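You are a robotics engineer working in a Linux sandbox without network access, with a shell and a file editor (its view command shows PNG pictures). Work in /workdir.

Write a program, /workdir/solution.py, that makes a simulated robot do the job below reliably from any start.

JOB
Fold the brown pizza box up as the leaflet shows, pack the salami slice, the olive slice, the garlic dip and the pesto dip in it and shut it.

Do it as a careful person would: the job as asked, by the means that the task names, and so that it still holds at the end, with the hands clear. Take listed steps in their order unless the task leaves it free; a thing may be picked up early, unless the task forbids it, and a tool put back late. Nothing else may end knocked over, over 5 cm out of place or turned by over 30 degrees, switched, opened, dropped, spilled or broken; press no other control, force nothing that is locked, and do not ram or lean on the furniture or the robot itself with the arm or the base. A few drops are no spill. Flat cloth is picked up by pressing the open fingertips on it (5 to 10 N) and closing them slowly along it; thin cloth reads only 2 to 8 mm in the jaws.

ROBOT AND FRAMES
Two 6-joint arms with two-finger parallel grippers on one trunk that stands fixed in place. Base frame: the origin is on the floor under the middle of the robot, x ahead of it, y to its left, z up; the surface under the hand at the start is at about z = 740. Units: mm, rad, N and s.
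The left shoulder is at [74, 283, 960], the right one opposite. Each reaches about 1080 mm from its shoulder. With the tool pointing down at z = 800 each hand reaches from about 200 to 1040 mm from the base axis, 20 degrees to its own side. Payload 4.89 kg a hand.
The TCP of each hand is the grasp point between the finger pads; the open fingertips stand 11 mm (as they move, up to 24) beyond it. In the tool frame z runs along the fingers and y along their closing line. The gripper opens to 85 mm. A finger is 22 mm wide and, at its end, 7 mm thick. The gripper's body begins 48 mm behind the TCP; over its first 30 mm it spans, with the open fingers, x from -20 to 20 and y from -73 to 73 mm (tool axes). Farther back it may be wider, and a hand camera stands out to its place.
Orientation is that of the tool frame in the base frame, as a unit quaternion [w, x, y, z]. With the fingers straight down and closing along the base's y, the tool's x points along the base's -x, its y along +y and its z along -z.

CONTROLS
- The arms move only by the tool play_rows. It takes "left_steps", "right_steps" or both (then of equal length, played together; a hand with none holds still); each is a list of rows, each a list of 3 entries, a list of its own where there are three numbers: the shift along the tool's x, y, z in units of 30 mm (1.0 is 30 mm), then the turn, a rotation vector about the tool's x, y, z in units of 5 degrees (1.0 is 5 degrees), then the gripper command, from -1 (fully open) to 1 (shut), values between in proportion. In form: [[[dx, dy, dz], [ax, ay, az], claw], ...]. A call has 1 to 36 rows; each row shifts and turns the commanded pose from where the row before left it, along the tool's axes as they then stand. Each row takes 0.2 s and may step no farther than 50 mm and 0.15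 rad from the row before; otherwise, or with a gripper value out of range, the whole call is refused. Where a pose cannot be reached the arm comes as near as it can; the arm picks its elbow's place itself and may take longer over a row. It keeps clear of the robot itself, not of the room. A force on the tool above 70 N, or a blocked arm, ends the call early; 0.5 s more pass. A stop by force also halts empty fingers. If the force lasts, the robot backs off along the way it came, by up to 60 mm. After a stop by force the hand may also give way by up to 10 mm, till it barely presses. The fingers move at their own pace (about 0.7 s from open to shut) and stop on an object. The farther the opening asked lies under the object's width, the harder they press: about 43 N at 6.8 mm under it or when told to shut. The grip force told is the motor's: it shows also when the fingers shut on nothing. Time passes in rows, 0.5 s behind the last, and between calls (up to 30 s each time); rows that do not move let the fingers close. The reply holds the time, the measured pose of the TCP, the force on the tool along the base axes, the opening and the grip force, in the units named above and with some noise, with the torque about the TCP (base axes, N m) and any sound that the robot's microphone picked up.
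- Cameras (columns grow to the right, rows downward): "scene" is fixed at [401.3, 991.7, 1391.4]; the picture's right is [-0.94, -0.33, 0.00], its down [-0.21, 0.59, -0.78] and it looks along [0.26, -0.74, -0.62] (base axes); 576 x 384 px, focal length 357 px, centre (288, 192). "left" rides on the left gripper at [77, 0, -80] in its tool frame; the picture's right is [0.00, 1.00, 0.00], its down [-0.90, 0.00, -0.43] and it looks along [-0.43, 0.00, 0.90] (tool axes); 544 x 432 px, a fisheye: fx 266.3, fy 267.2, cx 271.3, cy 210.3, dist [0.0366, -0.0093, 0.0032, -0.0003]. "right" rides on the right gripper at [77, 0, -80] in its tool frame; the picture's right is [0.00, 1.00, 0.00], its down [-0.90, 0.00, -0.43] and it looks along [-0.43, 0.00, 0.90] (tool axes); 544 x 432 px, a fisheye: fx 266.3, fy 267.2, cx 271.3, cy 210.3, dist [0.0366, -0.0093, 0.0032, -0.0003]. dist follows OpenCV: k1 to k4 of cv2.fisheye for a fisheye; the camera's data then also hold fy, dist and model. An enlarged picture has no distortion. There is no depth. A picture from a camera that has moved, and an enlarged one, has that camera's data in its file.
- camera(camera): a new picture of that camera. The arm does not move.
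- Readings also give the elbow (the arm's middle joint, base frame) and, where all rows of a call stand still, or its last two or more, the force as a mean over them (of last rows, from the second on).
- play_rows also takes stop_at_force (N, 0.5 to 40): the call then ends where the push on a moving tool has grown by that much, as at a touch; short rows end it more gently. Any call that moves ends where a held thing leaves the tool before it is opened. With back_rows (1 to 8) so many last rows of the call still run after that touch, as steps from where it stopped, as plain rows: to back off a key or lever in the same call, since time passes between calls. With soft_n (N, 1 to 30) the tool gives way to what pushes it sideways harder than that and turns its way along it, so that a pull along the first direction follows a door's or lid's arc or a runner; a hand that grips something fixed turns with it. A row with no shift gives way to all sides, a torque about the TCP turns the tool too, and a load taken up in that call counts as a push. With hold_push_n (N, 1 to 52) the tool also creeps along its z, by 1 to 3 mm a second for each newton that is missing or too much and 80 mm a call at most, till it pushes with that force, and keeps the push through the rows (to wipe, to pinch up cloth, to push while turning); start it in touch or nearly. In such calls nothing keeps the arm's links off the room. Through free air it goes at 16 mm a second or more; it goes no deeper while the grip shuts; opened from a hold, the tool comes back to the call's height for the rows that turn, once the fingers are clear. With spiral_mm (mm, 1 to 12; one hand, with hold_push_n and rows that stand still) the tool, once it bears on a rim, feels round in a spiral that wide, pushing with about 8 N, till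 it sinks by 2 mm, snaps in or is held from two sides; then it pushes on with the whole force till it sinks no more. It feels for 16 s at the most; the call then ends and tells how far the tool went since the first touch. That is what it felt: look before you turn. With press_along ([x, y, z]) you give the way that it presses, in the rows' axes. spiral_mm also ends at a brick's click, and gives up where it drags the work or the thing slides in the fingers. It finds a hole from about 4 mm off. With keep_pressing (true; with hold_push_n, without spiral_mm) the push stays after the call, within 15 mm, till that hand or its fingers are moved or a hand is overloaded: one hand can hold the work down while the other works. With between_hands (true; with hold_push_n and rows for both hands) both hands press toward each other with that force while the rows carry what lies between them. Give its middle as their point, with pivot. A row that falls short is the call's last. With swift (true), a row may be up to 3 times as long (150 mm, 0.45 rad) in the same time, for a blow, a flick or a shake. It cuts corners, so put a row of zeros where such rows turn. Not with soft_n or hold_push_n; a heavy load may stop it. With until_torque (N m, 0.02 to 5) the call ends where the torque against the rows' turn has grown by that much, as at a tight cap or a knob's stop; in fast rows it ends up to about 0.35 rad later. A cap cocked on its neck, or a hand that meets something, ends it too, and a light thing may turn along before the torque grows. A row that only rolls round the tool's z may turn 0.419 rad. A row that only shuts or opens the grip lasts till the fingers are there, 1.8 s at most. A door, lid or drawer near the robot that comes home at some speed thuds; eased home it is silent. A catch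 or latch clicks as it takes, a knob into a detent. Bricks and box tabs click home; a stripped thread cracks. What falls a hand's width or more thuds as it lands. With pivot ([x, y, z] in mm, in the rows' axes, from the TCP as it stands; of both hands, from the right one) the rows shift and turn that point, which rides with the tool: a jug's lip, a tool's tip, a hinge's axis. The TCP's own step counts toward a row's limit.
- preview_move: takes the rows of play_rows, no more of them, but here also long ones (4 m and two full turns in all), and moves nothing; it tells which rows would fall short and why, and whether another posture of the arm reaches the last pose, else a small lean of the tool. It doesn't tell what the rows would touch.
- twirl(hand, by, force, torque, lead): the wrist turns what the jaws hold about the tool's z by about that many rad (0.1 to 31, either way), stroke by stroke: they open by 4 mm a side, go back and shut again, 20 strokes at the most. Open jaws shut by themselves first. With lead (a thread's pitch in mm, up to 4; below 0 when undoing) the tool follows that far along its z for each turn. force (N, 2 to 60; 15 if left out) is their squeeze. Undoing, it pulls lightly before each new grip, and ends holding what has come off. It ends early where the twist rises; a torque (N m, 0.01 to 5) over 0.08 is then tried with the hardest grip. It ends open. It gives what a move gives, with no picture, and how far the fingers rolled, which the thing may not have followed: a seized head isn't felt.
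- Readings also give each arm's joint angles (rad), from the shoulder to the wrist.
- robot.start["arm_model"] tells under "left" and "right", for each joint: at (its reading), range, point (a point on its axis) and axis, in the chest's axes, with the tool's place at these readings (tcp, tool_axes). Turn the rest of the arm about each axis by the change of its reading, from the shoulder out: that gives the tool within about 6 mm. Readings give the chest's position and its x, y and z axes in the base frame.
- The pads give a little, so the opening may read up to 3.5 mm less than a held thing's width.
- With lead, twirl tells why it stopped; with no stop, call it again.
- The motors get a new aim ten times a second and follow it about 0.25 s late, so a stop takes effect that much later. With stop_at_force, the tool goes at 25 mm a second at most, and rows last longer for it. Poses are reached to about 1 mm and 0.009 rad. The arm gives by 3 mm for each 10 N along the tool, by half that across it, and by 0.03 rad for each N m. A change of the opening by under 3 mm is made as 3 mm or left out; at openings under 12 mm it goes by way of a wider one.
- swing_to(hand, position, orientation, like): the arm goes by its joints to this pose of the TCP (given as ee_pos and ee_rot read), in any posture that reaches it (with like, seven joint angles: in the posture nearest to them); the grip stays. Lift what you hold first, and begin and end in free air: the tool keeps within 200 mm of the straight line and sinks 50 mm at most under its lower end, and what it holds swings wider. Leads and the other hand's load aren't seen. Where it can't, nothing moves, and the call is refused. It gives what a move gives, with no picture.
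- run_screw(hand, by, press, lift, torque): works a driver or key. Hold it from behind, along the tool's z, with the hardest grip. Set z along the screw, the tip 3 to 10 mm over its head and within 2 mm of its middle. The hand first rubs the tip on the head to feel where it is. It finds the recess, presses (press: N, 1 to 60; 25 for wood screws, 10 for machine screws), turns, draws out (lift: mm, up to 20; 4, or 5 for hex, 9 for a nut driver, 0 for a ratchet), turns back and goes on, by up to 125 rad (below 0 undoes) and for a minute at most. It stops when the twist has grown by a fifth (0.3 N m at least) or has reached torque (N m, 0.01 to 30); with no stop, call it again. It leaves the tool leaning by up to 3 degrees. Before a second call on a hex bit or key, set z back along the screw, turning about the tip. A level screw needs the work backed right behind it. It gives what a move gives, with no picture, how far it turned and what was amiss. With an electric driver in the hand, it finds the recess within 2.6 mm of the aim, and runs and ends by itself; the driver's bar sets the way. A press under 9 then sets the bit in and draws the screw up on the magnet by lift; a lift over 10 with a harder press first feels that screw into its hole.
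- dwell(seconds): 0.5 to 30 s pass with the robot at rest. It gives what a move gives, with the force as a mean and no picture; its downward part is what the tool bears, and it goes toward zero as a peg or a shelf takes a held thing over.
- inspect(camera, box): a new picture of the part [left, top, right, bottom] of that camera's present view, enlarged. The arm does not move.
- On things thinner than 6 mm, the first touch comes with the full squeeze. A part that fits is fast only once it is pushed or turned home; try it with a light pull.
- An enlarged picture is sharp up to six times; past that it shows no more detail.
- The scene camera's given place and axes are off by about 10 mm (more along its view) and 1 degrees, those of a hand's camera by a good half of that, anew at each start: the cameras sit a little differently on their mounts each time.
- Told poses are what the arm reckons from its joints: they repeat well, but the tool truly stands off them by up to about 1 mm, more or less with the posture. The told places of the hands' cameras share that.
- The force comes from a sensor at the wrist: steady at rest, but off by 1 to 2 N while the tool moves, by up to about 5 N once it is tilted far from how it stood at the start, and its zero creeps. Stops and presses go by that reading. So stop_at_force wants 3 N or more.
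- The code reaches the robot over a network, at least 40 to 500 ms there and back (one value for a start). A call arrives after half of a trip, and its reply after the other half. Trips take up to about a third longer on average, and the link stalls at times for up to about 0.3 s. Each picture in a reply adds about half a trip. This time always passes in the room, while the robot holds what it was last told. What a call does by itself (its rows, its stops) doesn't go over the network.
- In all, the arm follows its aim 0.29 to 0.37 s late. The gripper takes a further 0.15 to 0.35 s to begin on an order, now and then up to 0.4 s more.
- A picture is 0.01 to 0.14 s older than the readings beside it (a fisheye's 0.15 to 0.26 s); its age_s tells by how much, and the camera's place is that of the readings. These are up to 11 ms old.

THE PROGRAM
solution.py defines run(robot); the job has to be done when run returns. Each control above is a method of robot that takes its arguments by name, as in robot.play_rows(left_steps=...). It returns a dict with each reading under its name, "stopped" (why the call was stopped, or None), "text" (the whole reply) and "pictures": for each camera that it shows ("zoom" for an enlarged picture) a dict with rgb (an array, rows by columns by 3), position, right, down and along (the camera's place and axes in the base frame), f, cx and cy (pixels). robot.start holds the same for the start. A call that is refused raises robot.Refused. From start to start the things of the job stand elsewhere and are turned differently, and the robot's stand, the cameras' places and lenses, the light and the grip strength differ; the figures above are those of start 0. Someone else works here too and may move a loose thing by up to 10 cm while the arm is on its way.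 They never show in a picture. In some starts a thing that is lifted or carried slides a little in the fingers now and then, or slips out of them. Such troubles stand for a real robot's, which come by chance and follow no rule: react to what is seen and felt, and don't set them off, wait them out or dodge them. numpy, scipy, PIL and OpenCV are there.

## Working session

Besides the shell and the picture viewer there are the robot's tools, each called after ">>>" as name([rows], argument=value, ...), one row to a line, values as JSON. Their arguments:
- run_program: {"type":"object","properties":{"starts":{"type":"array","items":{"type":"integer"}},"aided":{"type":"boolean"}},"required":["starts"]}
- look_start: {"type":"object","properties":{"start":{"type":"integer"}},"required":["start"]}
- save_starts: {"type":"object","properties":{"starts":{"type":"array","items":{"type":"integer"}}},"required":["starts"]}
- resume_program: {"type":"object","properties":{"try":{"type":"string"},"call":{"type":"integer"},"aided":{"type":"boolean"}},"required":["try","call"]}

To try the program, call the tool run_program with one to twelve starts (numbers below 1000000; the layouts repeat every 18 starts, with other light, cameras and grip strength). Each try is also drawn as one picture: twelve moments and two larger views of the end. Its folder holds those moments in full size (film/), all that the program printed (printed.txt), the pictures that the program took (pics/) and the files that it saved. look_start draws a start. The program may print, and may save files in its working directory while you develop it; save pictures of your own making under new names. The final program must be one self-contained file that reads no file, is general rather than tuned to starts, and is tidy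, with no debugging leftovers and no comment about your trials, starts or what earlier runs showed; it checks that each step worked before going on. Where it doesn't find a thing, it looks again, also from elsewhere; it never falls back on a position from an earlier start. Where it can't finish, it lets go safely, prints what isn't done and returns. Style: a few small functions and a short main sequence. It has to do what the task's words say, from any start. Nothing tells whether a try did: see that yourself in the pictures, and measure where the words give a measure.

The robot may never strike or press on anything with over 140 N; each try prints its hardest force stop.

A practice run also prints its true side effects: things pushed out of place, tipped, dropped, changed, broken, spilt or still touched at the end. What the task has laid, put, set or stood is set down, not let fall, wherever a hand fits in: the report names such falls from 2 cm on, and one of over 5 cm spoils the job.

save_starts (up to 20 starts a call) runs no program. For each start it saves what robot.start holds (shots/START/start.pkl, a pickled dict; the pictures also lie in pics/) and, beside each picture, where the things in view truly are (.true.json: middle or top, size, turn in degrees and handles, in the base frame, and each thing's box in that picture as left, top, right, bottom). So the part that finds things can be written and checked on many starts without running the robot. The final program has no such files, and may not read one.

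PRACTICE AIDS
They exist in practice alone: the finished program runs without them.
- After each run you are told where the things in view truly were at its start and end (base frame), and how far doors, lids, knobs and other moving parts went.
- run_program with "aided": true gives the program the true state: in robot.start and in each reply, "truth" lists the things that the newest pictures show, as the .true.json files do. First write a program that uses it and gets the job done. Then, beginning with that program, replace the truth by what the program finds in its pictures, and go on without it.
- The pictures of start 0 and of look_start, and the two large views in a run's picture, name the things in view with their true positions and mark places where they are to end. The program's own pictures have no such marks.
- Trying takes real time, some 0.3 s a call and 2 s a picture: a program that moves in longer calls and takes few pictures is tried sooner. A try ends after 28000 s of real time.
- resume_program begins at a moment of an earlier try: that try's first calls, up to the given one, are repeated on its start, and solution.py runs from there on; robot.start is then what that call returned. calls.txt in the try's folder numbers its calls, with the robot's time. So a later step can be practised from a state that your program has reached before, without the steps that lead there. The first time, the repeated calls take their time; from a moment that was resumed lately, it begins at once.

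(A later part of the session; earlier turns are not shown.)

>>> run_program(starts=[218,219,220,222,223,224,226,227,229,230,232,233])

```text
start 218: the program ran to its end; ended at 838 s after 321 calls; force stops 0; side effects: none; picture: runs/107_start218/film.png
truly, at the start (base frame, mm): brown pizza box middle [755.0, 115.0, 741.0], turned -9.0 degrees; salami slice middle [907.0, -225.0, 760.0], turned 86.0 degrees; brown pizza box inside top [755.0, 117.0, 743.0], turned -9.0 degrees; olive slice middle [826.0, -219.0, 760.0], turned 86.0 degrees; garlic dip middle [740.0, -247.0, 763.0], turned 86.0 degrees; pesto dip middle [705.0, -175.0, 763.0], turned 86.0 degrees; bristle head middle [628.0, -475.0, 759.0], turned -90.0 degrees; soap valve middle [698.0, -405.0, 752.0], turned -90.0 degrees; brown pizza box left side middle [639.0, 134.0, 741.0], turned to 0.0 degrees (shut 90.0, open 0.0); brown pizza box left front ear middle [620.0, 13.0, 741.0], turned to -0.0 degrees (shut 90.0, open 0.0); pump spring middle [728.0, -475.0, 753.0], turned -90.0 degrees; brown pizza box left back ear middle [659.0, 253.0, 741.0], turned to 0.0 degrees (shut 90.0, open 0.0); pump piston middle [798.0, -430.0, 754.0], turned -90.0 degrees; serving board middle [808.0, -217.0, 745.0], turned 86.0 degrees; brown pizza box front wall middle [735.0, -5.0, 741.0], turned to -0.0 degrees (shut 90.0, open 0.0); brown pizza box wall top middle [731.0, -33.0, 741.0], turned to -0.0 degrees (shut 90.0, open 0.0)
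truly, at the end (base frame, mm): brown pizza box middle [714.0, 150.0, 741.0], turned 18.0 degrees; salami slice middle [702.0, 110.0, 753.0], turned 18.0 degrees; brown pizza box inside top [713.0, 151.0, 743.0], turned 18.0 degrees; olive slice middle [678.0, 181.0, 753.0], turned 18.0 degrees; garlic dip middle [774.0, 135.0, 756.0], turned 89.0 degrees; pesto dip middle [750.0, 206.0, 756.0], turned 104.0 degrees; brown pizza box wall top middle [743.0, 61.0, 792.0], turned to 87.0 degrees (shut 90.0, open 0.0); brown pizza box lid flap middle [741.0, 69.0, 770.0], turned to 87.0 degrees (shut 90.0, open 0.0); brown pizza box front wall middle [744.0, 58.0, 767.0], turned to 89.4 degrees (shut 90.0, open 0.0); brown pizza box inner wall middle [742.0, 64.0, 767.0], turned to 92.2 degrees (shut 90.0, open 0.0); brown pizza box left front ear middle [684.0, 41.0, 767.0], turned to 89.6 degrees (shut 90.0, open 0.0); brown pizza box lid middle [711.0, 156.0, 791.0], turned to 92.6 degrees (shut 90.0, open 0.0); brown pizza box right lid wing middle [794.0, 180.0, 772.0], turned to 93.0 degrees (shut 90.0, open 0.0); brown pizza box right side middle [801.0, 179.0, 767.0], turned to 89.3 degrees (shut 90.0, open 0.0); brown pizza box left lid wing middle [631.0, 126.0, 772.0], turned to 93.1 degrees (shut 90.0, open 0.0); brown pizza box left side middle [627.0, 121.0, 767.0], turned to 89.8 degrees (shut 90.0, open 0.0)
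truly, parts that move: brown pizza box left side turns from 90 (shut) to 0 (open) degrees: 0 at the start, 0 to 138.9 on the way, 89.8 at the end; brown pizza box left front ear turns from 90 (shut) to 0 (open) degrees: -0 at the start, -8.9 to 137.8 on the way, 89.6 at the end; brown pizza box left back ear turns from 90 (shut) to 0 (open) degrees: 0 at the start, -8.9 to 143 on the way, 89.4 at the end; brown pizza box front wall turns from 90 (shut) to 0 (open) degrees: -0 at the start, -0.1 to 90.6 on the way, 89.4 at the end; brown pizza box wall top turns from 90 (shut) to 0 (open) degrees: -0 at the start, -0 to 97.3 on the way, 87 at the end; brown pizza box back wall turns from 90 (shut) to 0 (open) degrees: -0 at the start, -0 to 90.5 on the way, 87.5 at the end; brown pizza box lid turns from 90 (shut) to 0 (open) degrees: 0 at the start, -0.5 to 92.6 on the way, 92.6 at the end; brown pizza box left lid wing turns from 90 (shut) to 0 (open) degrees: 0 at the start, 0 to 156.2 on the way, 93.1 at the end

start 219: the program ran to its end; ended at 814 s after 305 calls; force stops 0; side effects: none; picture: runs/107_start219/film.png
truly, at the start (base frame, mm): brown pizza box middle [716.0, 198.0, 741.0], turned 0.0 degrees; salami slice middle [622.0, -218.0, 760.0], turned -64.0 degrees; brown pizza box inside top [716.0, 200.0, 743.0], turned 0.0 degrees; olive slice middle [696.0, -182.0, 760.0], turned -64.0 degrees; garlic dip middle [755.0, -114.0, 763.0], turned -64.0 degrees; pesto dip middle [822.0, -159.0, 763.0], turned -64.0 degrees; brown pizza box left side middle [599.0, 198.0, 741.0], turned to 0.0 degrees (shut 90.0, open 0.0); brown pizza box left back ear middle [599.0, 319.0, 741.0], turned to 0.0 degrees (shut 90.0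, open 0.0); brown pizza box back wall middle [716.0, 320.0, 741.0], turned to -0.0 degrees (shut 90.0, open 0.0); brown pizza box left front ear middle [600.0, 76.0, 741.0], turned to -0.0 degrees (shut 90.0, open 0.0); brown pizza box left lid wing middle [609.0, 440.0, 741.0], turned to 0.0 degrees (shut 90.0, open 0.0); brown pizza box front wall middle [716.0, 77.0, 741.0], turned to -0.0 degrees (shut 90.0, open 0.0); brown pizza box lid middle [715.0, 437.0, 741.0], turned to 0.0 degrees (shut 90.0, open 0.0); brown pizza box wall top middle [716.0, 48.0, 741.0], turned to -0.0 degrees (shut 90.0, open 0.0); brown pizza box right side middle [833.0, 199.0, 741.0], turned to 0.0 degrees (shut 90.0, open 0.0); brown pizza box right back ear middle [832.0, 320.0, 741.0], turned to 0.0 degrees (shut 90.0, open 0.0)
truly, at the end (base frame, mm): brown pizza box middle [663.0, 170.0, 741.0], turned 15.0 degrees; salami slice middle [650.0, 133.0, 753.0], turned 15.0 degrees; brown pizza box inside top [663.0, 171.0, 743.0], turned 15.0 degrees; olive slice middle [630.0, 202.0, 753.0], turned 15.0 degrees; garlic dip middle [725.0, 153.0, 756.0], turned -72.0 degrees; pesto dip middle [703.0, 222.0, 756.0], turned -67.0 degrees; brown pizza box wall top middle [688.0, 79.0, 792.0], turned to 87.3 degrees (shut 90.0, open 0.0); brown pizza box lid flap middle [686.0, 87.0, 772.0], turned to 87.3 degrees (shut 90.0, open 0.0); brown pizza box front wall middle [689.0, 76.0, 767.0], turned to 89.4 degrees (shut 90.0, open 0.0); brown pizza box inner wall middle [687.0, 83.0, 767.0], turned to 91.9 degrees (shut 90.0, open 0.0); brown pizza box lid middle [662.0, 176.0, 792.0], turned to 92.3 degrees (shut 90.0, open 0.0); brown pizza box right lid wing middle [745.0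, 195.0, 772.0], turned to 93.8 degrees (shut 90.0, open 0.0); brown pizza box right side middle [752.0, 193.0, 767.0], turned to 89.2 degrees (shut 90.0, open 0.0); brown pizza box left lid wing middle [580.0, 151.0, 772.0], turned to 94.0 degrees (shut 90.0, open 0.0); brown pizza box left side middle [575.0, 146.0, 767.0], turned to 89.8 degrees (shut 90.0, open 0.0); leaflet middle [971.0, 132.0, 885.0], turned -89.0 degrees
truly, parts that move: brown pizza box left side turns from 90 (shut) to 0 (open) degrees: 0 at the start, 0 to 139.6 on the way, 89.8 at the end; brown pizza box left back ear turns from 90 (shut) to 0 (open) degrees: 0 at the start, -10.4 to 142.5 on the way, 89.4 at the end; brown pizza box back wall turns from 90 (shut) to 0 (open) degrees: -0 at the start, -0 to 90.5 on the way, 87.5 at the end; brown pizza box left front ear turns from 90 (shut) to 0 (open) degrees: -0 at the start, -10.4 to 136.6 on the way, 89.6 at the end; brown pizza box left lid wing turns from 90 (shut) to 0 (open) degrees: 0 at the start, -0.2 to 157.4 on the way, 94 at the end; brown pizza box front wall turns from 90 (shut) to 0 (open) degrees: -0 at the start, -0.1 to 90.6 on the way, 89.4 at the end; brown pizza box lid turns from 90 (shut) to 0 (open) degrees: 0 at the start, -0.8 to 92.3 on the way, 92.3 at the end; brown pizza box wall top turns from 90 (shut) to 0 (open) degrees: -0 at the start, -0 to 97.5 on the way, 87.3 at the end

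start 220: the program ran to its end; ended at 832 s after 319 calls; force stops 0; side effects: none; picture: runs/107_start220/film.png
truly, at the start (base frame, mm): brown pizza box middle [730.0, 234.0, 741.0], turned -3.0 degrees; salami slice middle [834.0, -69.0, 760.0], turned 98.0 degrees; brown pizza box inside top [730.0, 236.0, 743.0], turned -3.0 degrees; olive slice middle [753.0, -81.0, 760.0], turned 98.0 degrees; garlic dip middle [676.0, -128.0, 763.0], turned 98.0 degrees; pesto dip middle [627.0, -64.0, 763.0], turned 98.0 degrees; brown pizza box left back ear middle [620.0, 361.0, 741.0], turned to 0.0 degrees (shut 90.0, open 0.0); brown pizza box left side middle [614.0, 240.0, 741.0], turned to 0.0 degrees (shut 90.0, open 0.0); soap valve middle [648.0, -305.0, 752.0], turned -90.0 degrees; bristle head middle [578.0, -375.0, 759.0], turned -90.0 degrees; pump spring middle [678.0, -375.0, 753.0], turned -90.0 degrees; pump piston middle [748.0, -330.0, 754.0], turned -90.0 degrees; brown pizza box left front ear middle [608.0, 118.0, 741.0], turned to -0.0 degrees (shut 90.0, open 0.0); brown pizza box left lid wing middle [636.0, 481.0, 741.0], turned to 0.0 degrees (shut 90.0, open 0.0); brown pizza box back wall middle [737.0, 356.0, 741.0], turned to -0.0 degrees (shut 90.0, open 0.0); serving board middle [736.0, -84.0, 745.0], turned 98.0 degrees
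truly, at the end (base frame, mm): brown pizza box middle [666.0, 169.0, 741.0], turned 14.0 degrees; salami slice middle [651.0, 132.0, 753.0], turned 14.0 degrees; brown pizza box inside top [665.0, 170.0, 743.0], turned 14.0 degrees; olive slice middle [633.0, 202.0, 753.0], turned 14.0 degrees; garlic dip middle [726.0, 151.0, 756.0], turned 87.0 degrees; pesto dip middle [706.0, 220.0, 756.0], turned 80.0 degrees; brown pizza box wall top middle [688.0, 78.0, 792.0], turned to 86.8 degrees (shut 90.0, open 0.0); brown pizza box lid flap middle [686.0, 86.0, 771.0], turned to 87.2 degrees (shut 90.0, open 0.0); brown pizza box front wall middle [689.0, 75.0, 767.0], turned to 89.4 degrees (shut 90.0, open 0.0); brown pizza box inner wall middle [687.0, 81.0, 767.0], turned to 92.4 degrees (shut 90.0, open 0.0); brown pizza box lid middle [664.0, 175.0, 792.0], turned to 92.5 degrees (shut 90.0, open 0.0); serving board middle [736.0, -84.0, 745.0], turned 98.0 degrees; brown pizza box right lid wing middle [748.0, 193.0, 772.0], turned to 92.6 degrees (shut 90.0, open 0.0); brown pizza box right side middle [754.0, 190.0, 767.0], turned to 90.5 degrees (shut 90.0, open 0.0); brown pizza box left lid wing middle [582.0, 152.0, 772.0], turned to 93.6 degrees (shut 90.0, open 0.0); brown pizza box left side middle [577.0, 147.0, 767.0], turned to 90.7 degrees (shut 90.0, open 0.0)
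truly, parts that move: brown pizza box left back ear turns from 90 (shut) to 0 (open) degrees: 0 at the start, -12.2 to 144.7 on the way, 89.5 at the end; brown pizza box left side turns from 90 (shut) to 0 (open) degrees: 0 at the start, 0 to 140.5 on the way, 90.7 at the end; brown pizza box left front ear turns from 90 (shut) to 0 (open) degrees: -0 at the start, -12.2 to 140.8 on the way, 89.6 at the end; brown pizza box left lid wing turns from 90 (shut) to 0 (open) degrees: 0 at the start, -0.2 to 157.1 on the way, 93.6 at the end; brown pizza box back wall turns from 90 (shut) to 0 (open) degrees: -0 at the start, -0.1 to 90.5 on the way, 87.5 at the end; brown pizza box lid turns from 90 (shut) to 0 (open) degrees: 0 at the start, -0.5 to 92.5 on the way, 92.5 at the end; brown pizza box right back ear turns from 90 (shut) to 0 (open) degrees: 0 at the start, -8.7 to 144.5 on the way, 89.5 at the end; brown pizza box right lid wing turns from 90 (shut) to 0 (open) degrees: 0 at the start, 0 to 155.3 on the way, 92.6 at the end

start 222: the program ran to its end; ended at 869 s after 329 calls; force stops 0; side effects: none; picture: runs/107_start222/film.png
truly, at the start (base frame, mm): brown pizza box middle [700.0, 134.0, 741.0], turned 22.0 degrees; salami slice middle [847.0, -232.0, 760.0], turned 76.0 degrees; brown pizza box inside top [700.0, 135.0, 743.0], turned 22.0 degrees; olive slice middle [767.0, -212.0, 760.0], turned 76.0 degrees; garlic dip middle [678.0, -225.0, 763.0], turned 76.0 degrees; pesto dip middle [656.0, -148.0, 763.0], turned 76.0 degrees; brown pizza box left back ear middle [547.0, 202.0, 741.0], turned to 0.0 degrees (shut 90.0, open 0.0); brown pizza box back wall middle [655.0, 246.0, 741.0], turned to -0.0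 degrees (shut 90.0, open 0.0); brown pizza box left side middle [592.0, 90.0, 741.0], turned to 0.0 degrees (shut 90.0, open 0.0); brown pizza box left lid wing middle [511.0, 317.0, 741.0], turned to 0.0 degrees (shut 90.0, open 0.0); brown pizza box lid middle [611.0, 354.0, 741.0], turned to -0.0 degrees (shut 90.0, open 0.0); soap valve middle [648.0, -355.0, 752.0], turned -90.0 degrees; brown pizza box right back ear middle [763.0, 290.0, 741.0], turned to 0.0 degrees (shut 90.0, open 0.0); bristle head middle [578.0, -425.0, 759.0], turned -90.0 degrees; pump spring middle [678.0, -425.0, 753.0], turned -90.0 degrees; brown pizza box right side middle [809.0, 177.0, 741.0], turned to 0.0 degrees (shut 90.0, open 0.0)
truly, at the end (base frame, mm): brown pizza box middle [663.0, 171.0, 741.0], turned 15.0 degrees; salami slice middle [648.0, 134.0, 753.0], turned 14.0 degrees; brown pizza box inside top [663.0, 172.0, 743.0], turned 15.0 degrees; olive slice middle [629.0, 205.0, 753.0], turned 14.0 degrees; garlic dip middle [724.0, 153.0, 756.0], turned 72.0 degrees; pesto dip middle [704.0, 224.0, 756.0], turned 70.0 degrees; brown pizza box wall top middle [687.0, 80.0, 792.0], turned to 87.4 degrees (shut 90.0, open 0.0); brown pizza box lid flap middle [685.0, 88.0, 772.0], turned to 87.3 degrees (shut 90.0, open 0.0); brown pizza box front wall middle [688.0, 77.0, 767.0], turned to 89.4 degrees (shut 90.0, open 0.0); brown pizza box inner wall middle [686.0, 84.0, 767.0], turned to 91.8 degrees (shut 90.0, open 0.0); brown pizza box lid middle [662.0, 178.0, 792.0], turned to 92.3 degrees (shut 90.0, open 0.0); brown pizza box right lid wing middle [746.0, 196.0, 772.0], turned to 93.6 degrees (shut 90.0, open 0.0); brown pizza box right side middle [752.0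, 194.0, 767.0], turned to 90.5 degrees (shut 90.0, open 0.0); brown pizza box left lid wing middle [580.0, 153.0, 772.0], turned to 94.4 degrees (shut 90.0, open 0.0); brown pizza box left side middle [575.0, 148.0, 767.0], turned to 90.1 degrees (shut 90.0, open 0.0); brown pizza box back wall middle [639.0, 265.0, 767.0], turned to 87.5 degrees (shut 90.0, open 0.0)
truly, parts that move: brown pizza box left back ear turns from 90 (shut) to 0 (open) degrees: 0 at the start, -9.8 to 143.7 on the way, 89.5 at the end; brown pizza box back wall turns from 90 (shut) to 0 (open) degrees: -0 at the start, -0.1 to 90.5 on the way, 87.5 at the end; brown pizza box left side turns from 90 (shut) to 0 (open) degrees: 0 at the start, 0 to 139.3 on the way, 90.1 at the end; brown pizza box left lid wing turns from 90 (shut) to 0 (open) degrees: 0 at the start, 0 to 158.4 on the way, 94.4 at the end; brown pizza box lid turns from 90 (shut) to 0 (open) degrees: -0 at the start, -0.5 to 92.3 on the way, 92.3 at the end; brown pizza box right back ear turns from 90 (shut) to 0 (open) degrees: 0 at the start, -7.1 to 144.5 on the way, 89.5 at the end; brown pizza box right side turns from 90 (shut) to 0 (open) degrees: 0 at the start, 0 to 138 on the way, 90.5 at the end; brown pizza box right lid wing turns from 90 (shut) to 0 (open) degrees: 0 at the start, 0 to 156.9 on the way, 93.6 at the end

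start 223: the program ran to its end; ended at 879 s after 324 calls; force stops 0; side effects: none; picture: runs/107_start223/film.png
truly, at the start (base frame, mm): brown pizza box middle [743.0, 178.0, 741.0], turned -4.0 degrees; salami slice middle [906.0, -225.0, 760.0], turned 70.0 degrees; brown pizza box inside top [743.0, 180.0, 743.0], turned -4.0 degrees; olive slice middle [829.0, -197.0, 760.0], turned 70.0 degrees; garlic dip middle [739.0, -202.0, 763.0], turned 70.0 degrees; pesto dip middle [725.0, -122.0, 763.0], turned 70.0 degrees; soap valve middle [698.0, -355.0, 752.0], turned -90.0 degrees; brown pizza box left side middle [627.0, 186.0, 741.0], turned to 0.0 degrees (shut 90.0, open 0.0); pump spring middle [728.0, -425.0, 753.0], turned -90.0 degrees; pump piston middle [798.0, -380.0, 754.0], turned -90.0 degrees; bristle head middle [628.0, -425.0, 759.0], turned -90.0 degrees; brown pizza box left back ear middle [634.0, 307.0, 741.0], turned to 0.0 degrees (shut 90.0, open 0.0); brown pizza box back wall middle [751.0, 300.0, 741.0], turned to -0.0 degrees (shut 90.0, open 0.0); brown pizza box left front ear middle [619.0, 63.0, 741.0], turned to -0.0 degrees (shut 90.0, open 0.0); serving board middle [812.0, -191.0, 745.0], turned 70.0 degrees; brown pizza box front wall middle [735.0, 57.0, 741.0], turned to -0.0 degrees (shut 90.0, open 0.0)
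truly, at the end (base frame, mm): brown pizza box middle [721.0, 146.0, 741.0], turned 18.0 degrees; salami slice middle [709.0, 107.0, 753.0], turned 18.0 degrees; brown pizza box inside top [720.0, 147.0, 743.0], turned 18.0 degrees; olive slice middle [686.0, 178.0, 753.0], turned 18.0 degrees; garlic dip middle [781.0, 131.0, 756.0], turned 96.0 degrees; pesto dip middle [758.0, 199.0, 756.0], turned 63.0 degrees; brown pizza box wall top middle [749.0, 57.0, 792.0], turned to 87.5 degrees (shut 90.0, open 0.0); brown pizza box lid flap middle [747.0, 64.0, 772.0], turned to 87.3 degrees (shut 90.0, open 0.0); brown pizza box front wall middle [750.0, 53.0, 767.0], turned to 89.4 degrees (shut 90.0, open 0.0); brown pizza box inner wall middle [748.0, 60.0, 767.0], turned to 91.7 degrees (shut 90.0, open 0.0); brown pizza box lid middle [719.0, 152.0, 792.0], turned to 92.3 degrees (shut 90.0, open 0.0); brown pizza box right lid wing middle [802.0, 175.0, 772.0], turned to 92.6 degrees (shut 90.0, open 0.0); brown pizza box right side middle [808.0, 173.0, 767.0], turned to 90.2 degrees (shut 90.0, open 0.0); brown pizza box left lid wing middle [638.0, 123.0, 772.0], turned to 92.9 degrees (shut 90.0, open 0.0); brown pizza box left side middle [634.0, 118.0, 767.0], turned to 89.9 degrees (shut 90.0, open 0.0); serving board middle [812.0, -191.0, 745.0], turned 70.0 degrees
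truly, parts that move: brown pizza box left side turns from 90 (shut) to 0 (open) degrees: 0 at the start, 0 to 138.9 on the way, 89.9 at the end; brown pizza box left back ear turns from 90 (shut) to 0 (open) degrees: 0 at the start, -8.9 to 143.7 on the way, 89.4 at the end; brown pizza box back wall turns from 90 (shut) to 0 (open) degrees: -0 at the start, -0 to 90.5 on the way, 87.5 at the end; brown pizza box left front ear turns from 90 (shut) to 0 (open) degrees: -0 at the start, -9 to 138.4 on the way, 89.6 at the end; brown pizza box front wall turns from 90 (shut) to 0 (open) degrees: -0 at the start, -0.1 to 90.6 on the way, 89.4 at the end; brown pizza box lid turns from 90 (shut) to 0 (open) degrees: 0 at the start, -0.5 to 92.3 on the way, 92.3 at the end; brown pizza box left lid wing turns from 90 (shut) to 0 (open) degrees: 0 at the start, -0.1 to 156 on the way, 92.9 at the end; brown pizza box right back ear turns from 90 (shut) to 0 (open) degrees: 0 at the start, -6 to 144.2 on the way, 89.5 at the end

start 224: the program ran to its end; ended at 891 s after 308 calls; force stops 0; side effects: none; picture: runs/107_start224/film.png
truly, at the start (base frame, mm): brown pizza box middle [774.0, 219.0, 741.0], turned 11.0 degrees; salami slice middle [838.0, -121.0, 760.0], turned -89.0 degrees; brown pizza box inside top [774.0, 221.0, 743.0], turned 11.0 degrees; olive slice middle [920.0, -119.0, 760.0], turned -89.0 degrees; garlic dip middle [1002.0, -82.0, 763.0], turned -89.0 degrees; pesto dip middle [1044.0, -151.0, 763.0], turned -89.0 degrees; brown pizza box left back ear middle [637.0, 317.0, 741.0], turned to 0.0 degrees (shut 90.0, open 0.0); brown pizza box left side middle [660.0, 198.0, 741.0], turned to 0.0 degrees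 (shut 90.0, open 0.0); brown pizza box left lid wing middle [624.0, 437.0, 741.0], turned to 0.0 degrees (shut 90.0, open 0.0); brown pizza box back wall middle [751.0, 339.0, 741.0], turned to -0.0 degrees (shut 90.0, open 0.0); soap valve middle [698.0, -305.0, 752.0], turned -90.0 degrees; bristle head middle [628.0, -375.0, 759.0], turned -90.0 degrees; pump spring middle [728.0, -375.0, 753.0], turned -90.0 degrees; brown pizza box lid middle [729.0, 453.0, 741.0], turned to 0.0 degrees (shut 90.0, open 0.0); pump piston middle [798.0, -330.0, 754.0], turned -90.0 degrees; brown pizza box left front ear middle [683.0, 77.0, 741.0], turned to -0.0 degrees (shut 90.0, open 0.0)
truly, at the end (base frame, mm): brown pizza box middle [716.0, 150.0, 741.0], turned 18.0 degrees; salami slice middle [703.0, 111.0, 753.0], turned -162.0 degrees; brown pizza box inside top [715.0, 152.0, 743.0], turned 18.0 degrees; olive slice middle [680.0, 182.0, 753.0], turned -162.0 degrees; garlic dip middle [775.0, 133.0, 756.0], turned -90.0 degrees; pesto dip middle [751.0, 205.0, 756.0], turned -85.0 degrees; brown pizza box wall top middle [745.0, 61.0, 792.0], turned to 86.7 degrees (shut 90.0, open 0.0); brown pizza box lid flap middle [742.0, 69.0, 772.0], turned to 87.5 degrees (shut 90.0, open 0.0); brown pizza box front wall middle [746.0, 58.0, 767.0], turned to 89.4 degrees (shut 90.0, open 0.0); brown pizza box inner wall middle [744.0, 65.0, 767.0], turned to 92.4 degrees (shut 90.0, open 0.0); brown pizza box left front ear middle [686.0, 42.0, 766.0], turned to 89.6 degrees (shut 90.0, open 0.0); brown pizza box lid middle [714.0, 157.0, 792.0], turned to 92.1 degrees (shut 90.0, open 0.0); brown pizza box right lid wing middle [796.0, 180.0, 773.0], turned to 94.0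 degrees (shut 90.0, open 0.0); brown pizza box right side middle [803.0, 178.0, 767.0], turned to 90.0 degrees (shut 90.0, open 0.0); brown pizza box left lid wing middle [633.0, 127.0, 773.0], turned to 92.7 degrees (shut 90.0, open 0.0); brown pizza box left side middle [629.0, 122.0, 767.0], turned to 90.1 degrees (shut 90.0, open 0.0)
truly, parts that move: brown pizza box left back ear turns from 90 (shut) to 0 (open) degrees: 0 at the start, -8.5 to 144.6 on the way, 89.5 at the end; brown pizza box left side turns from 90 (shut) to 0 (open) degrees: 0 at the start, 0 to 138.7 on the way, 90.1 at the end; brown pizza box left lid wing turns from 90 (shut) to 0 (open) degrees: 0 at the start, -0.1 to 155.5 on the way, 92.7 at the end; brown pizza box back wall turns from 90 (shut) to 0 (open) degrees: -0 at the start, -0 to 90.5 on the way, 87.4 at the end; brown pizza box lid turns from 90 (shut) to 0 (open) degrees: 0 at the start, -0.9 to 92.1 on the way, 92.1 at the end; brown pizza box left front ear turns from 90 (shut) to 0 (open) degrees: -0 at the start, -8.5 to 139.5 on the way, 89.6 at the end; brown pizza box right back ear turns from 90 (shut) to 0 (open) degrees: 0 at the start, -6.6 to 143.5 on the way, 89.4 at the end; brown pizza box right lid wing turns from 90 (shut) to 0 (open) degrees: 0 at the start, 0 to 157.8 on the way, 94 at the end

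start 226: the program ran to its end; ended at 879 s after 324 calls; force stops 0; side effects: none; picture: runs/107_start226/film.png
truly, at the start (base frame, mm): brown pizza box middle [634.0, 182.0, 741.0], turned 9.0 degrees; salami slice middle [797.0, -111.0, 760.0], turned 109.0 degrees; brown pizza box inside top [634.0, 184.0, 743.0], turned 9.0 degrees; olive slice middle [719.0, -137.0, 760.0], turned 109.0 degrees; garlic dip middle [652.0, -197.0, 763.0], turned 109.0 degrees; pesto dip middle [592.0, -144.0, 763.0], turned 109.0 degrees; bristle head middle [528.0, -375.0, 759.0], turned -90.0 degrees; soap valve middle [598.0, -305.0, 752.0], turned -90.0 degrees; brown pizza box back wall middle [616.0, 303.0, 741.0], turned to -0.0 degrees (shut 90.0, open 0.0); pump spring middle [628.0, -375.0, 753.0], turned -90.0 degrees; brown pizza box left side middle [518.0, 165.0, 741.0], turned to -0.0 degrees (shut 90.0, open 0.0); brown pizza box left back ear middle [501.0, 285.0, 741.0], turned to 0.0 degrees (shut 90.0, open 0.0); pump piston middle [698.0, -330.0, 754.0], turned -90.0 degrees; brown pizza box right side middle [749.0, 200.0, 741.0], turned to 0.0 degrees (shut 90.0, open 0.0); brown pizza box right back ear middle [731.0, 320.0, 741.0], turned to 0.0 degrees (shut 90.0, open 0.0); brown pizza box front wall middle [652.0, 62.0, 741.0], turned to -0.0 degrees (shut 90.0, open 0.0)
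truly, at the end (base frame, mm): brown pizza box middle [655.0, 175.0, 741.0], turned 14.0 degrees; salami slice middle [641.0, 139.0, 753.0], turned 14.0 degrees; brown pizza box inside top [655.0, 176.0, 743.0], turned 14.0 degrees; olive slice middle [622.0, 208.0, 753.0], turned 15.0 degrees; garlic dip middle [715.0, 158.0, 756.0], turned 103.0 degrees; pesto dip middle [696.0, 227.0, 756.0], turned 96.0 degrees; brown pizza box wall top middle [678.0, 84.0, 792.0], turned to 86.6 degrees (shut 90.0, open 0.0); brown pizza box lid flap middle [676.0, 92.0, 771.0], turned to 87.2 degrees (shut 90.0, open 0.0); brown pizza box front wall middle [679.0, 81.0, 767.0], turned to 89.4 degrees (shut 90.0, open 0.0); brown pizza box inner wall middle [678.0, 88.0, 767.0], turned to 92.6 degrees (shut 90.0, open 0.0); brown pizza box lid middle [653.0, 181.0, 792.0], turned to 92.4 degrees (shut 90.0, open 0.0); brown pizza box left lid wing middle [570.0, 156.0, 772.0], turned to 89.4 degrees (shut 90.0, open 0.0); brown pizza box left side middle [567.0, 152.0, 767.0], turned to 89.9 degrees (shut 90.0, open 0.0); brown pizza box right lid wing middle [737.0, 199.0, 772.0], turned to 93.9 degrees (shut 90.0, open 0.0); brown pizza box right side middle [744.0, 197.0, 767.0], turned to 90.4 degrees (shut 90.0, open 0.0); serving board middle [702.0, -143.0, 745.0], turned 109.0 degrees
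truly, parts that move: brown pizza box back wall turns from 90 (shut) to 0 (open) degrees: -0 at the start, -0.1 to 90.5 on the way, 87.5 at the end; brown pizza box left side turns from 90 (shut) to 0 (open) degrees: -0 at the start, -0 to 139.9 on the way, 89.9 at the end; brown pizza box left back ear turns from 90 (shut) to 0 (open) degrees: 0 at the start, -11.1 to 142.8 on the way, 89.4 at the end; brown pizza box right side turns from 90 (shut) to 0 (open) degrees: 0 at the start, 0 to 137.1 on the way, 90.4 at the end; brown pizza box right back ear turns from 90 (shut) to 0 (open) degrees: 0 at the start, -5.3 to 144.9 on the way, 89.5 at the end; brown pizza box front wall turns from 90 (shut) to 0 (open) degrees: -0 at the start, -0.1 to 90.6 on the way, 89.4 at the end; brown pizza box lid turns from 90 (shut) to 0 (open) degrees: -0 at the start, -0.4 to 92.4 on the way, 92.4 at the end; brown pizza box left lid wing turns from 90 (shut) to 0 (open) degrees: 0 at the start, 0 to 156.3 on the way, 89.4 at the end

start 227: the program ran to its end; ended at 809 s after 307 calls; force stops 0; side effects: none; picture: runs/107_start227/film.png
truly, at the start (base frame, mm): brown pizza box middle [745.0, 134.0, 741.0], turned 14.0 degrees; salami slice middle [934.0, -213.0, 760.0], turned 78.0 degrees; brown pizza box inside top [744.0, 136.0, 743.0], turned 14.0 degrees; olive slice middle [854.0, -195.0, 760.0], turned 78.0 degrees; garlic dip middle [766.0, -212.0, 763.0], turned 78.0 degrees; pesto dip middle [741.0, -135.0, 763.0], turned 78.0 degrees; brown pizza box left back ear middle [603.0, 225.0, 741.0], turned to 0.0 degrees (shut 90.0, open 0.0); brown pizza box back wall middle [716.0, 253.0, 741.0], turned to -0.0 degrees (shut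 90.0, open 0.0); brown pizza box left lid wing middle [585.0, 344.0, 741.0], turned to 0.0 degrees (shut 90.0, open 0.0); brown pizza box lid middle [689.0, 366.0, 741.0], turned to 0.0 degrees (shut 90.0, open 0.0); brown pizza box left side middle [631.0, 107.0, 741.0], turned to 0.0 degrees (shut 90.0, open 0.0); brown pizza box right back ear middle [830.0, 279.0, 741.0], turned to 0.0 degrees (shut 90.0, open 0.0); brown pizza box right lid wing middle [792.0, 394.0, 741.0], turned to 0.0 degrees (shut 90.0, open 0.0); brown pizza box lid flap middle [663.0, 475.0, 741.0], turned to 0.0 degrees (shut 90.0, open 0.0); brown pizza box right side middle [858.0, 162.0, 741.0], turned to 0.0 degrees (shut 90.0, open 0.0); soap valve middle [698.0, -355.0, 752.0], turned -90.0 degrees
truly, at the end (base frame, mm): brown pizza box middle [714.0, 147.0, 741.0], turned 18.0 degrees; salami slice middle [702.0, 109.0, 753.0], turned 18.0 degrees; brown pizza box inside top [714.0, 149.0, 743.0], turned 18.0 degrees; olive slice middle [678.0, 179.0, 753.0], turned 18.0 degrees; garlic dip middle [776.0, 134.0, 756.0], turned 79.0 degrees; pesto dip middle [751.0, 203.0, 756.0], turned 73.0 degrees; brown pizza box wall top middle [743.0, 58.0, 792.0], turned to 87.3 degrees (shut 90.0, open 0.0); brown pizza box lid flap middle [741.0, 66.0, 771.0], turned to 87.3 degrees (shut 90.0, open 0.0); brown pizza box front wall middle [744.0, 55.0, 767.0], turned to 89.4 degrees (shut 90.0, open 0.0); brown pizza box inner wall middle [742.0, 62.0, 767.0], turned to 91.8 degrees (shut 90.0, open 0.0); brown pizza box left front ear middle [684.0, 39.0, 767.0], turned to 89.6 degrees (shut 90.0, open 0.0); brown pizza box lid middle [712.0, 154.0, 792.0], turned to 92.4 degrees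 (shut 90.0, open 0.0); brown pizza box right lid wing middle [795.0, 178.0, 772.0], turned to 93.5 degrees (shut 90.0, open 0.0); brown pizza box right side middle [801.0, 176.0, 767.0], turned to 90.8 degrees (shut 90.0, open 0.0); brown pizza box left lid wing middle [632.0, 124.0, 772.0], turned to 93.3 degrees (shut 90.0, open 0.0); brown pizza box left side middle [627.0, 119.0, 767.0], turned to 89.8 degrees (shut 90.0, open 0.0)
truly, parts that move: brown pizza box left back ear turns from 90 (shut) to 0 (open) degrees: 0 at the start, -8.5 to 143.3 on the way, 89.4 at the end; brown pizza box back wall turns from 90 (shut) to 0 (open) degrees: -0 at the start, -0 to 90.5 on the way, 87.5 at the end; brown pizza box left lid wing turns from 90 (shut) to 0 (open) degrees: 0 at the start, 0 to 156.7 on the way, 93.3 at the end; brown pizza box lid turns from 90 (shut) to 0 (open) degrees: 0 at the start, -0.4 to 92.4 on the way, 92.4 at the end; brown pizza box left side turns from 90 (shut) to 0 (open) degrees: 0 at the start, 0 to 138.7 on the way, 89.8 at the end; brown pizza box right back ear turns from 90 (shut) to 0 (open) degrees: 0 at the start, -7.6 to 145.5 on the way, 89.5 at the end; brown pizza box right lid wing turns from 90 (shut) to 0 (open) degrees: 0 at the start, 0 to 156.7 on the way, 93.5 at the end; brown pizza box lid flap turns from 90 (shut) to 0 (open) degrees: 0 at the start, 0 to 112.4 on the way, 87.3 at the end

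start 229: the program ran to its end; ended at 902 s after 315 calls; force stops 0; side effects: none; picture: runs/107_start229/film.png
truly, at the start (base frame, mm): brown pizza box middle [695.0, 209.0, 741.0], turned 14.0 degrees; salami slice middle [739.0, -192.0, 760.0], turned -62.0 degrees; brown pizza box inside top [695.0, 211.0, 743.0], turned 14.0 degrees; olive slice middle [811.0, -153.0, 760.0], turned -62.0 degrees; garlic dip middle [868.0, -83.0, 763.0], turned -62.0 degrees; pesto dip middle [936.0, -126.0, 763.0], turned -62.0 degrees; soap valve middle [648.0, -305.0, 752.0], turned -90.0 degrees; pump piston middle [748.0, -330.0, 754.0], turned -90.0 degrees; pump spring middle [678.0, -375.0, 753.0], turned -90.0 degrees; serving board middle [827.0, -145.0, 745.0], turned -62.0 degrees; bristle head middle [578.0, -375.0, 759.0], turned -90.0 degrees; brown pizza box left back ear middle [553.0, 299.0, 741.0], turned to 0.0 degrees (shut 90.0, open 0.0); brown pizza box back wall middle [666.0, 328.0, 741.0], turned to -0.0 degrees (shut 90.0, open 0.0); brown pizza box left side middle [582.0, 181.0, 741.0], turned to 0.0 degrees (shut 90.0, open 0.0); brown pizza box left lid wing middle [534.0, 418.0, 741.0], turned to 0.0 degrees (shut 90.0, open 0.0); brown pizza box lid middle [638.0, 441.0, 741.0], turned to 0.0 degrees (shut 90.0, open 0.0)
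truly, at the end (base frame, mm): brown pizza box middle [661.0, 168.0, 741.0], turned 15.0 degrees; salami slice middle [646.0, 130.0, 753.0], turned 15.0 degrees; brown pizza box inside top [660.0, 170.0, 743.0], turned 15.0 degrees; olive slice middle [626.0, 201.0, 753.0], turned 15.0 degrees; garlic dip middle [720.0, 151.0, 756.0], turned -69.0 degrees; pesto dip middle [701.0, 222.0, 756.0], turned -65.0 degrees; brown pizza box wall top middle [685.0, 78.0, 792.0], turned to 87.0 degrees (shut 90.0, open 0.0); brown pizza box lid flap middle [683.0, 86.0, 773.0], turned to 87.5 degrees (shut 90.0, open 0.0); brown pizza box front wall middle [686.0, 75.0, 767.0], turned to 89.4 degrees (shut 90.0, open 0.0); brown pizza box inner wall middle [684.0, 82.0, 767.0], turned to 92.1 degrees (shut 90.0, open 0.0); brown pizza box lid middle [659.0, 175.0, 792.0], turned to 92.0 degrees (shut 90.0, open 0.0); brown pizza box right lid wing middle [743.0, 194.0, 773.0], turned to 92.9 degrees (shut 90.0, open 0.0); brown pizza box right side middle [749.0, 192.0, 767.0], turned to 89.8 degrees (shut 90.0, open 0.0); brown pizza box left lid wing middle [577.0, 149.0, 773.0], turned to 91.9 degrees (shut 90.0, open 0.0); brown pizza box left side middle [573.0, 144.0, 767.0], turned to 90.0 degrees (shut 90.0, open 0.0); serving board middle [827.0, -145.0, 745.0], turned -62.0 degrees
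truly, parts that move: brown pizza box left back ear turns from 90 (shut) to 0 (open) degrees: 0 at the start, -9.2 to 143.9 on the way, 89.4 at the end; brown pizza box back wall turns from 90 (shut) to 0 (open) degrees: -0 at the start, -0 to 90.5 on the way, 87.4 at the end; brown pizza box left side turns from 90 (shut) to 0 (open) degrees: 0 at the start, 0 to 139 on the way, 90 at the end; brown pizza box left lid wing turns from 90 (shut) to 0 (open) degrees: 0 at the start, -0.1 to 154.1 on the way, 91.9 at the end; brown pizza box lid turns from 90 (shut) to 0 (open) degrees: 0 at the start, -0.5 to 92 on the way, 92 at the end; brown pizza box right back ear turns from 90 (shut) to 0 (open) degrees: 0 at the start, -6.8 to 143 on the way, 89.4 at the end; brown pizza box right lid wing turns from 90 (shut) to 0 (open) degrees: 0 at the start, -0.3 to 156 on the way, 92.9 at the end; brown pizza box lid flap turns from 90 (shut) to 0 (open) degrees: 0 at the start, -0.2 to 111.4 on the way, 87.5 at the end

start 230: the program ran to its end; ended at 843 s after 300 calls; force stops 0; side effects: none; picture: runs/107_start230/film.png
truly, at the start (base frame, mm): brown pizza box middle [681.0, 118.0, 741.0], turned 3.0 degrees; salami slice middle [756.0, -167.0, 760.0], turned 175.0 degrees; brown pizza box inside top [681.0, 120.0, 743.0], turned 3.0 degrees; olive slice middle [749.0, -249.0, 760.0], turned 175.0 degrees; garlic dip middle [776.0, -335.0, 763.0], turned 175.0 degrees; pesto dip middle [702.0, -368.0, 763.0], turned 175.0 degrees; bristle head middle [578.0, -475.0, 759.0], turned -90.0 degrees; soap valve middle [648.0, -405.0, 752.0], turned -90.0 degrees; pump spring middle [678.0, -475.0, 753.0], turned -90.0 degrees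; pump piston middle [748.0, -430.0, 754.0], turned -90.0 degrees; brown pizza box left side middle [564.0, 112.0, 741.0], turned to 0.0 degrees (shut 90.0, open 0.0); brush stand middle [658.0, -590.0, 751.0], turned -90.0 degrees; brown pizza box left front ear middle [571.0, -10.0, 741.0], turned to -0.0 degrees (shut 90.0, open 0.0); brown pizza box left back ear middle [558.0, 233.0, 741.0], turned to 0.0 degrees (shut 90.0, open 0.0); serving board middle [747.0, -267.0, 745.0], turned 175.0 degrees; brown pizza box front wall middle [687.0, -3.0, 741.0], turned to -0.0 degrees (shut 90.0, open 0.0)
truly, at the end (base frame, mm): brown pizza box middle [663.0, 165.0, 741.0], turned 15.0 degrees; salami slice middle [648.0, 129.0, 753.0], turned -165.0 degrees; brown pizza box inside top [663.0, 167.0, 743.0], turned 15.0 degrees; olive slice middle [631.0, 199.0, 753.0], turned -165.0 degrees; garlic dip middle [723.0, 149.0, 756.0], turned -177.0 degrees; pesto dip middle [703.0, 218.0, 756.0], turned -175.0 degrees; brown pizza box wall top middle [687.0, 75.0, 792.0], turned to 87.5 degrees (shut 90.0, open 0.0); brown pizza box lid flap middle [685.0, 83.0, 771.0], turned to 87.2 degrees (shut 90.0, open 0.0); brown pizza box front wall middle [688.0, 71.0, 767.0], turned to 89.4 degrees (shut 90.0, open 0.0); brown pizza box inner wall middle [686.0, 78.0, 767.0], turned to 91.6 degrees (shut 90.0, open 0.0); brown pizza box lid middle [661.0, 172.0, 792.0], turned to 92.4 degrees (shut 90.0, open 0.0); brown pizza box right lid wing middle [745.0, 191.0, 772.0], turned to 93.6 degrees (shut 90.0, open 0.0); brown pizza box right side middle [751.0, 188.0, 767.0], turned to 90.4 degrees (shut 90.0, open 0.0); brown pizza box left lid wing middle [579.0, 146.0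, 772.0], turned to 92.4 degrees (shut 90.0, open 0.0); brown pizza box left side middle [575.0, 141.0, 767.0], turned to 90.6 degrees (shut 90.0, open 0.0); leaflet middle [964.0, 124.0, 885.0], turned -88.0 degrees
truly, parts that move: brown pizza box left side turns from 90 (shut) to 0 (open) degrees: 0 at the start, 0 to 140.1 on the way, 90.6 at the end; brown pizza box left front ear turns from 90 (shut) to 0 (open) degrees: -0 at the start, -11.6 to 139.8 on the way, 89.6 at the end; brown pizza box left back ear turns from 90 (shut) to 0 (open) degrees: 0 at the start, -11.5 to 144.3 on the way, 89.5 at the end; brown pizza box front wall turns from 90 (shut) to 0 (open) degrees: -0 at the start, -0.1 to 90.6 on the way, 89.4 at the end; brown pizza box back wall turns from 90 (shut) to 0 (open) degrees: -0 at the start, -0 to 90.5 on the way, 87.5 at the end; brown pizza box lid turns from 90 (shut) to 0 (open) degrees: 0 at the start, -0.4 to 92.4 on the way, 92.4 at the end; brown pizza box left lid wing turns from 90 (shut) to 0 (open) degrees: 0 at the start, 0 to 155 on the way, 92.4 at the end; brown pizza box right back ear turns from 90 (shut) to 0 (open) degrees: 0 at the start, -6.7 to 145.5 on the way, 89.5 at the end

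start 232: the program ran to its end; ended at 852 s after 306 calls; force stops 0; side effects: none; picture: runs/107_start232/film.png
truly, at the start (base frame, mm): brown pizza box middle [747.0, 289.0, 741.0], turned 4.0 degrees; salami slice middle [700.0, -42.0, 760.0], turned -100.0 degrees; brown pizza box inside top [747.0, 291.0, 743.0], turned 4.0 degrees; olive slice middle [781.0, -56.0, 760.0], turned -100.0 degrees; garlic dip middle [869.0, -36.0, 763.0], turned -100.0 degrees; pesto dip middle [896.0, -112.0, 763.0], turned -100.0 degrees; soap valve middle [648.0, -255.0, 752.0], turned -90.0 degrees; bristle head middle [578.0, -325.0, 759.0], turned -90.0 degrees; pump spring middle [678.0, -325.0, 753.0], turned -90.0 degrees; pump piston middle [748.0, -280.0, 754.0], turned -90.0 degrees; brown pizza box left side middle [631.0, 281.0, 741.0], turned to 0.0 degrees (shut 90.0, open 0.0); brush stand middle [658.0, -440.0, 751.0], turned -90.0 degrees; brown pizza box left back ear middle [622.0, 402.0, 741.0], turned to 0.0 degrees (shut 90.0, open 0.0); serving board middle [798.0, -59.0, 745.0], turned -100.0 degrees; brown pizza box left front ear middle [640.0, 159.0, 741.0], turned to -0.0 degrees (shut 90.0, open 0.0); brown pizza box back wall middle [739.0, 411.0, 741.0], turned to -0.0 degrees (shut 90.0, open 0.0)
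truly, at the end (base frame, mm): brown pizza box middle [665.0, 180.0, 741.0], turned 14.0 degrees; salami slice middle [650.0, 143.0, 753.0], turned -166.0 degrees; brown pizza box inside top [665.0, 181.0, 743.0], turned 14.0 degrees; olive slice middle [633.0, 213.0, 753.0], turned -165.0 degrees; garlic dip middle [724.0, 162.0, 756.0], turned -110.0 degrees; pesto dip middle [706.0, 231.0, 756.0], turned -106.0 degrees; brown pizza box wall top middle [688.0, 89.0, 792.0], turned to 87.4 degrees (shut 90.0, open 0.0); brown pizza box lid flap middle [686.0, 97.0, 772.0], turned to 87.4 degrees (shut 90.0, open 0.0); brown pizza box front wall middle [689.0, 86.0, 767.0], turned to 89.4 degrees (shut 90.0, open 0.0); brown pizza box inner wall middle [687.0, 93.0, 767.0], turned to 91.8 degrees (shut 90.0, open 0.0); brown pizza box lid middle [663.0, 186.0, 792.0], turned to 92.2 degrees (shut 90.0, open 0.0); brown pizza box right lid wing middle [747.0, 204.0, 772.0], turned to 94.8 degrees (shut 90.0, open 0.0); brown pizza box right side middle [753.0, 202.0, 767.0], turned to 90.5 degrees (shut 90.0, open 0.0); brown pizza box left lid wing middle [581.0, 162.0, 772.0], turned to 94.5 degrees (shut 90.0, open 0.0); serving board middle [798.0, -59.0, 745.0], turned -100.0 degrees; brown pizza box left side middle [577.0, 157.0, 767.0], turned to 90.7 degrees (shut 90.0, open 0.0)
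truly, parts that move: brown pizza box left side turns from 90 (shut) to 0 (open) degrees: 0 at the start, 0 to 139 on the way, 90.7 at the end; brown pizza box left back ear turns from 90 (shut) to 0 (open) degrees: 0 at the start, -9.2 to 145.1 on the way, 89.5 at the end; brown pizza box left front ear turns from 90 (shut) to 0 (open) degrees: -0 at the start, -9.2 to 139.4 on the way, 89.6 at the end; brown pizza box back wall turns from 90 (shut) to 0 (open) degrees: -0 at the start, -0.1 to 90.5 on the way, 87.5 at the end; brown pizza box lid turns from 90 (shut) to 0 (open) degrees: 0 at the start, -0.5 to 92.2 on the way, 92.2 at the end; brown pizza box left lid wing turns from 90 (shut) to 0 (open) degrees: 0 at the start, -0.1 to 158.1 on the way, 94.5 at the end; brown pizza box right back ear turns from 90 (shut) to 0 (open) degrees: 0 at the start, -7.5 to 144.9 on the way, 89.5 at the end; brown pizza box right lid wing turns from 90 (shut) to 0 (open) degrees: 0 at the start, 0 to 158.7 on the way, 94.8 at the end

start 233: the program ran to its end; ended at 877 s after 329 calls; force stops 0; side effects: none; picture: runs/107_start233/film.png
truly, at the start (base frame, mm): brown pizza box middle [636.0, 145.0, 741.0], turned -10.0 degrees; salami slice middle [616.0, -226.0, 760.0], turned -75.0 degrees; brown pizza box inside top [636.0, 147.0, 743.0], turned -10.0 degrees; olive slice middle [696.0, -205.0, 760.0], turned -75.0 degrees; garlic dip middle [767.0, -150.0, 763.0], turned -75.0 degrees; pesto dip middle [823.0, -207.0, 763.0], turned -75.0 degrees; serving board middle [713.0, -201.0, 745.0], turned -75.0 degrees; soap valve middle [598.0, -405.0, 752.0], turned -90.0 degrees; brown pizza box inner wall middle [604.0, -30.0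, 741.0], turned to 0.0 degrees (shut 90.0, open 0.0); pump piston middle [698.0, -430.0, 754.0], turned -90.0 degrees; brown pizza box wall top middle [609.0, -3.0, 741.0], turned to -0.0 degrees (shut 90.0, open 0.0); bristle head middle [528.0, -475.0, 759.0], turned -90.0 degrees; pump spring middle [628.0, -475.0, 753.0], turned -90.0 degrees; brown pizza box left side middle [521.0, 166.0, 741.0], turned to 0.0 degrees (shut 90.0, open 0.0); brown pizza box front wall middle [614.0, 25.0, 741.0], turned to -0.0 degrees (shut 90.0, open 0.0); brown pizza box back wall middle [658.0, 265.0, 741.0], turned to -0.0 degrees (shut 90.0, open 0.0)
truly, at the end (base frame, mm): brown pizza box middle [656.0, 170.0, 741.0], turned 15.0 degrees; salami slice middle [640.0, 133.0, 753.0], turned -165.0 degrees; brown pizza box inside top [655.0, 171.0, 743.0], turned 15.0 degrees; olive slice middle [623.0, 204.0, 753.0], turned -165.0 degrees; garlic dip middle [714.0, 153.0, 756.0], turned -81.0 degrees; pesto dip middle [696.0, 223.0, 756.0], turned -76.0 degrees; brown pizza box wall top middle [680.0, 79.0, 792.0], turned to 86.5 degrees (shut 90.0, open 0.0); brown pizza box lid flap middle [678.0, 87.0, 772.0], turned to 87.3 degrees (shut 90.0, open 0.0); brown pizza box front wall middle [681.0, 76.0, 767.0], turned to 89.4 degrees (shut 90.0, open 0.0); brown pizza box inner wall middle [679.0, 83.0, 767.0], turned to 92.6 degrees (shut 90.0, open 0.0); brown pizza box lid middle [654.0, 177.0, 792.0], turned to 92.3 degrees (shut 90.0, open 0.0); brown pizza box left lid wing middle [572.0, 151.0, 772.0], turned to 95.0 degrees (shut 90.0, open 0.0); brown pizza box left side middle [567.0, 146.0, 767.0], turned to 89.8 degrees (shut 90.0, open 0.0); brown pizza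 box right lid wing middle [738.0, 196.0, 772.0], turned to 90.6 degrees (shut 90.0, open 0.0); brown pizza box right side middle [744.0, 194.0, 767.0], turned to 90.1 degrees (shut 90.0, open 0.0); leaflet middle [927.0, 120.0, 885.0], turned -90.0 degrees
truly, parts that move: brown pizza box inner wall turns from 90 (shut) to 0 (open) degrees: 0 at the start, 0 to 108.9 on the way, 92.6 at the end; brown pizza box wall top turns from 90 (shut) to 0 (open) degrees: -0 at the start, -0 to 98.5 on the way, 86.5 at the end; brown pizza box left side turns from 90 (shut) to 0 (open) degrees: 0 at the start, 0 to 139.1 on the way, 89.8 at the end; brown pizza box front wall turns from 90 (shut) to 0 (open) degrees: -0 at the start, -0.1 to 90.6 on the way, 89.4 at the end; brown pizza box back wall turns from 90 (shut) to 0 (open) degrees: -0 at the start, -0 to 90.5 on the way, 87.5 at the end; brown pizza box lid turns from 90 (shut) to 0 (open) degrees: 0 at the start, -0.4 to 92.3 on the way, 92.3 at the end; brown pizza box left back ear turns from 90 (shut) to 0 (open) degrees: 0 at the start, -9.3 to 143.5 on the way, 89.4 at the end; brown pizza box left lid wing turns from 90 (shut) to 0 (open) degrees: 0 at the start, 0 to 159.2 on the way, 95 at the end
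```

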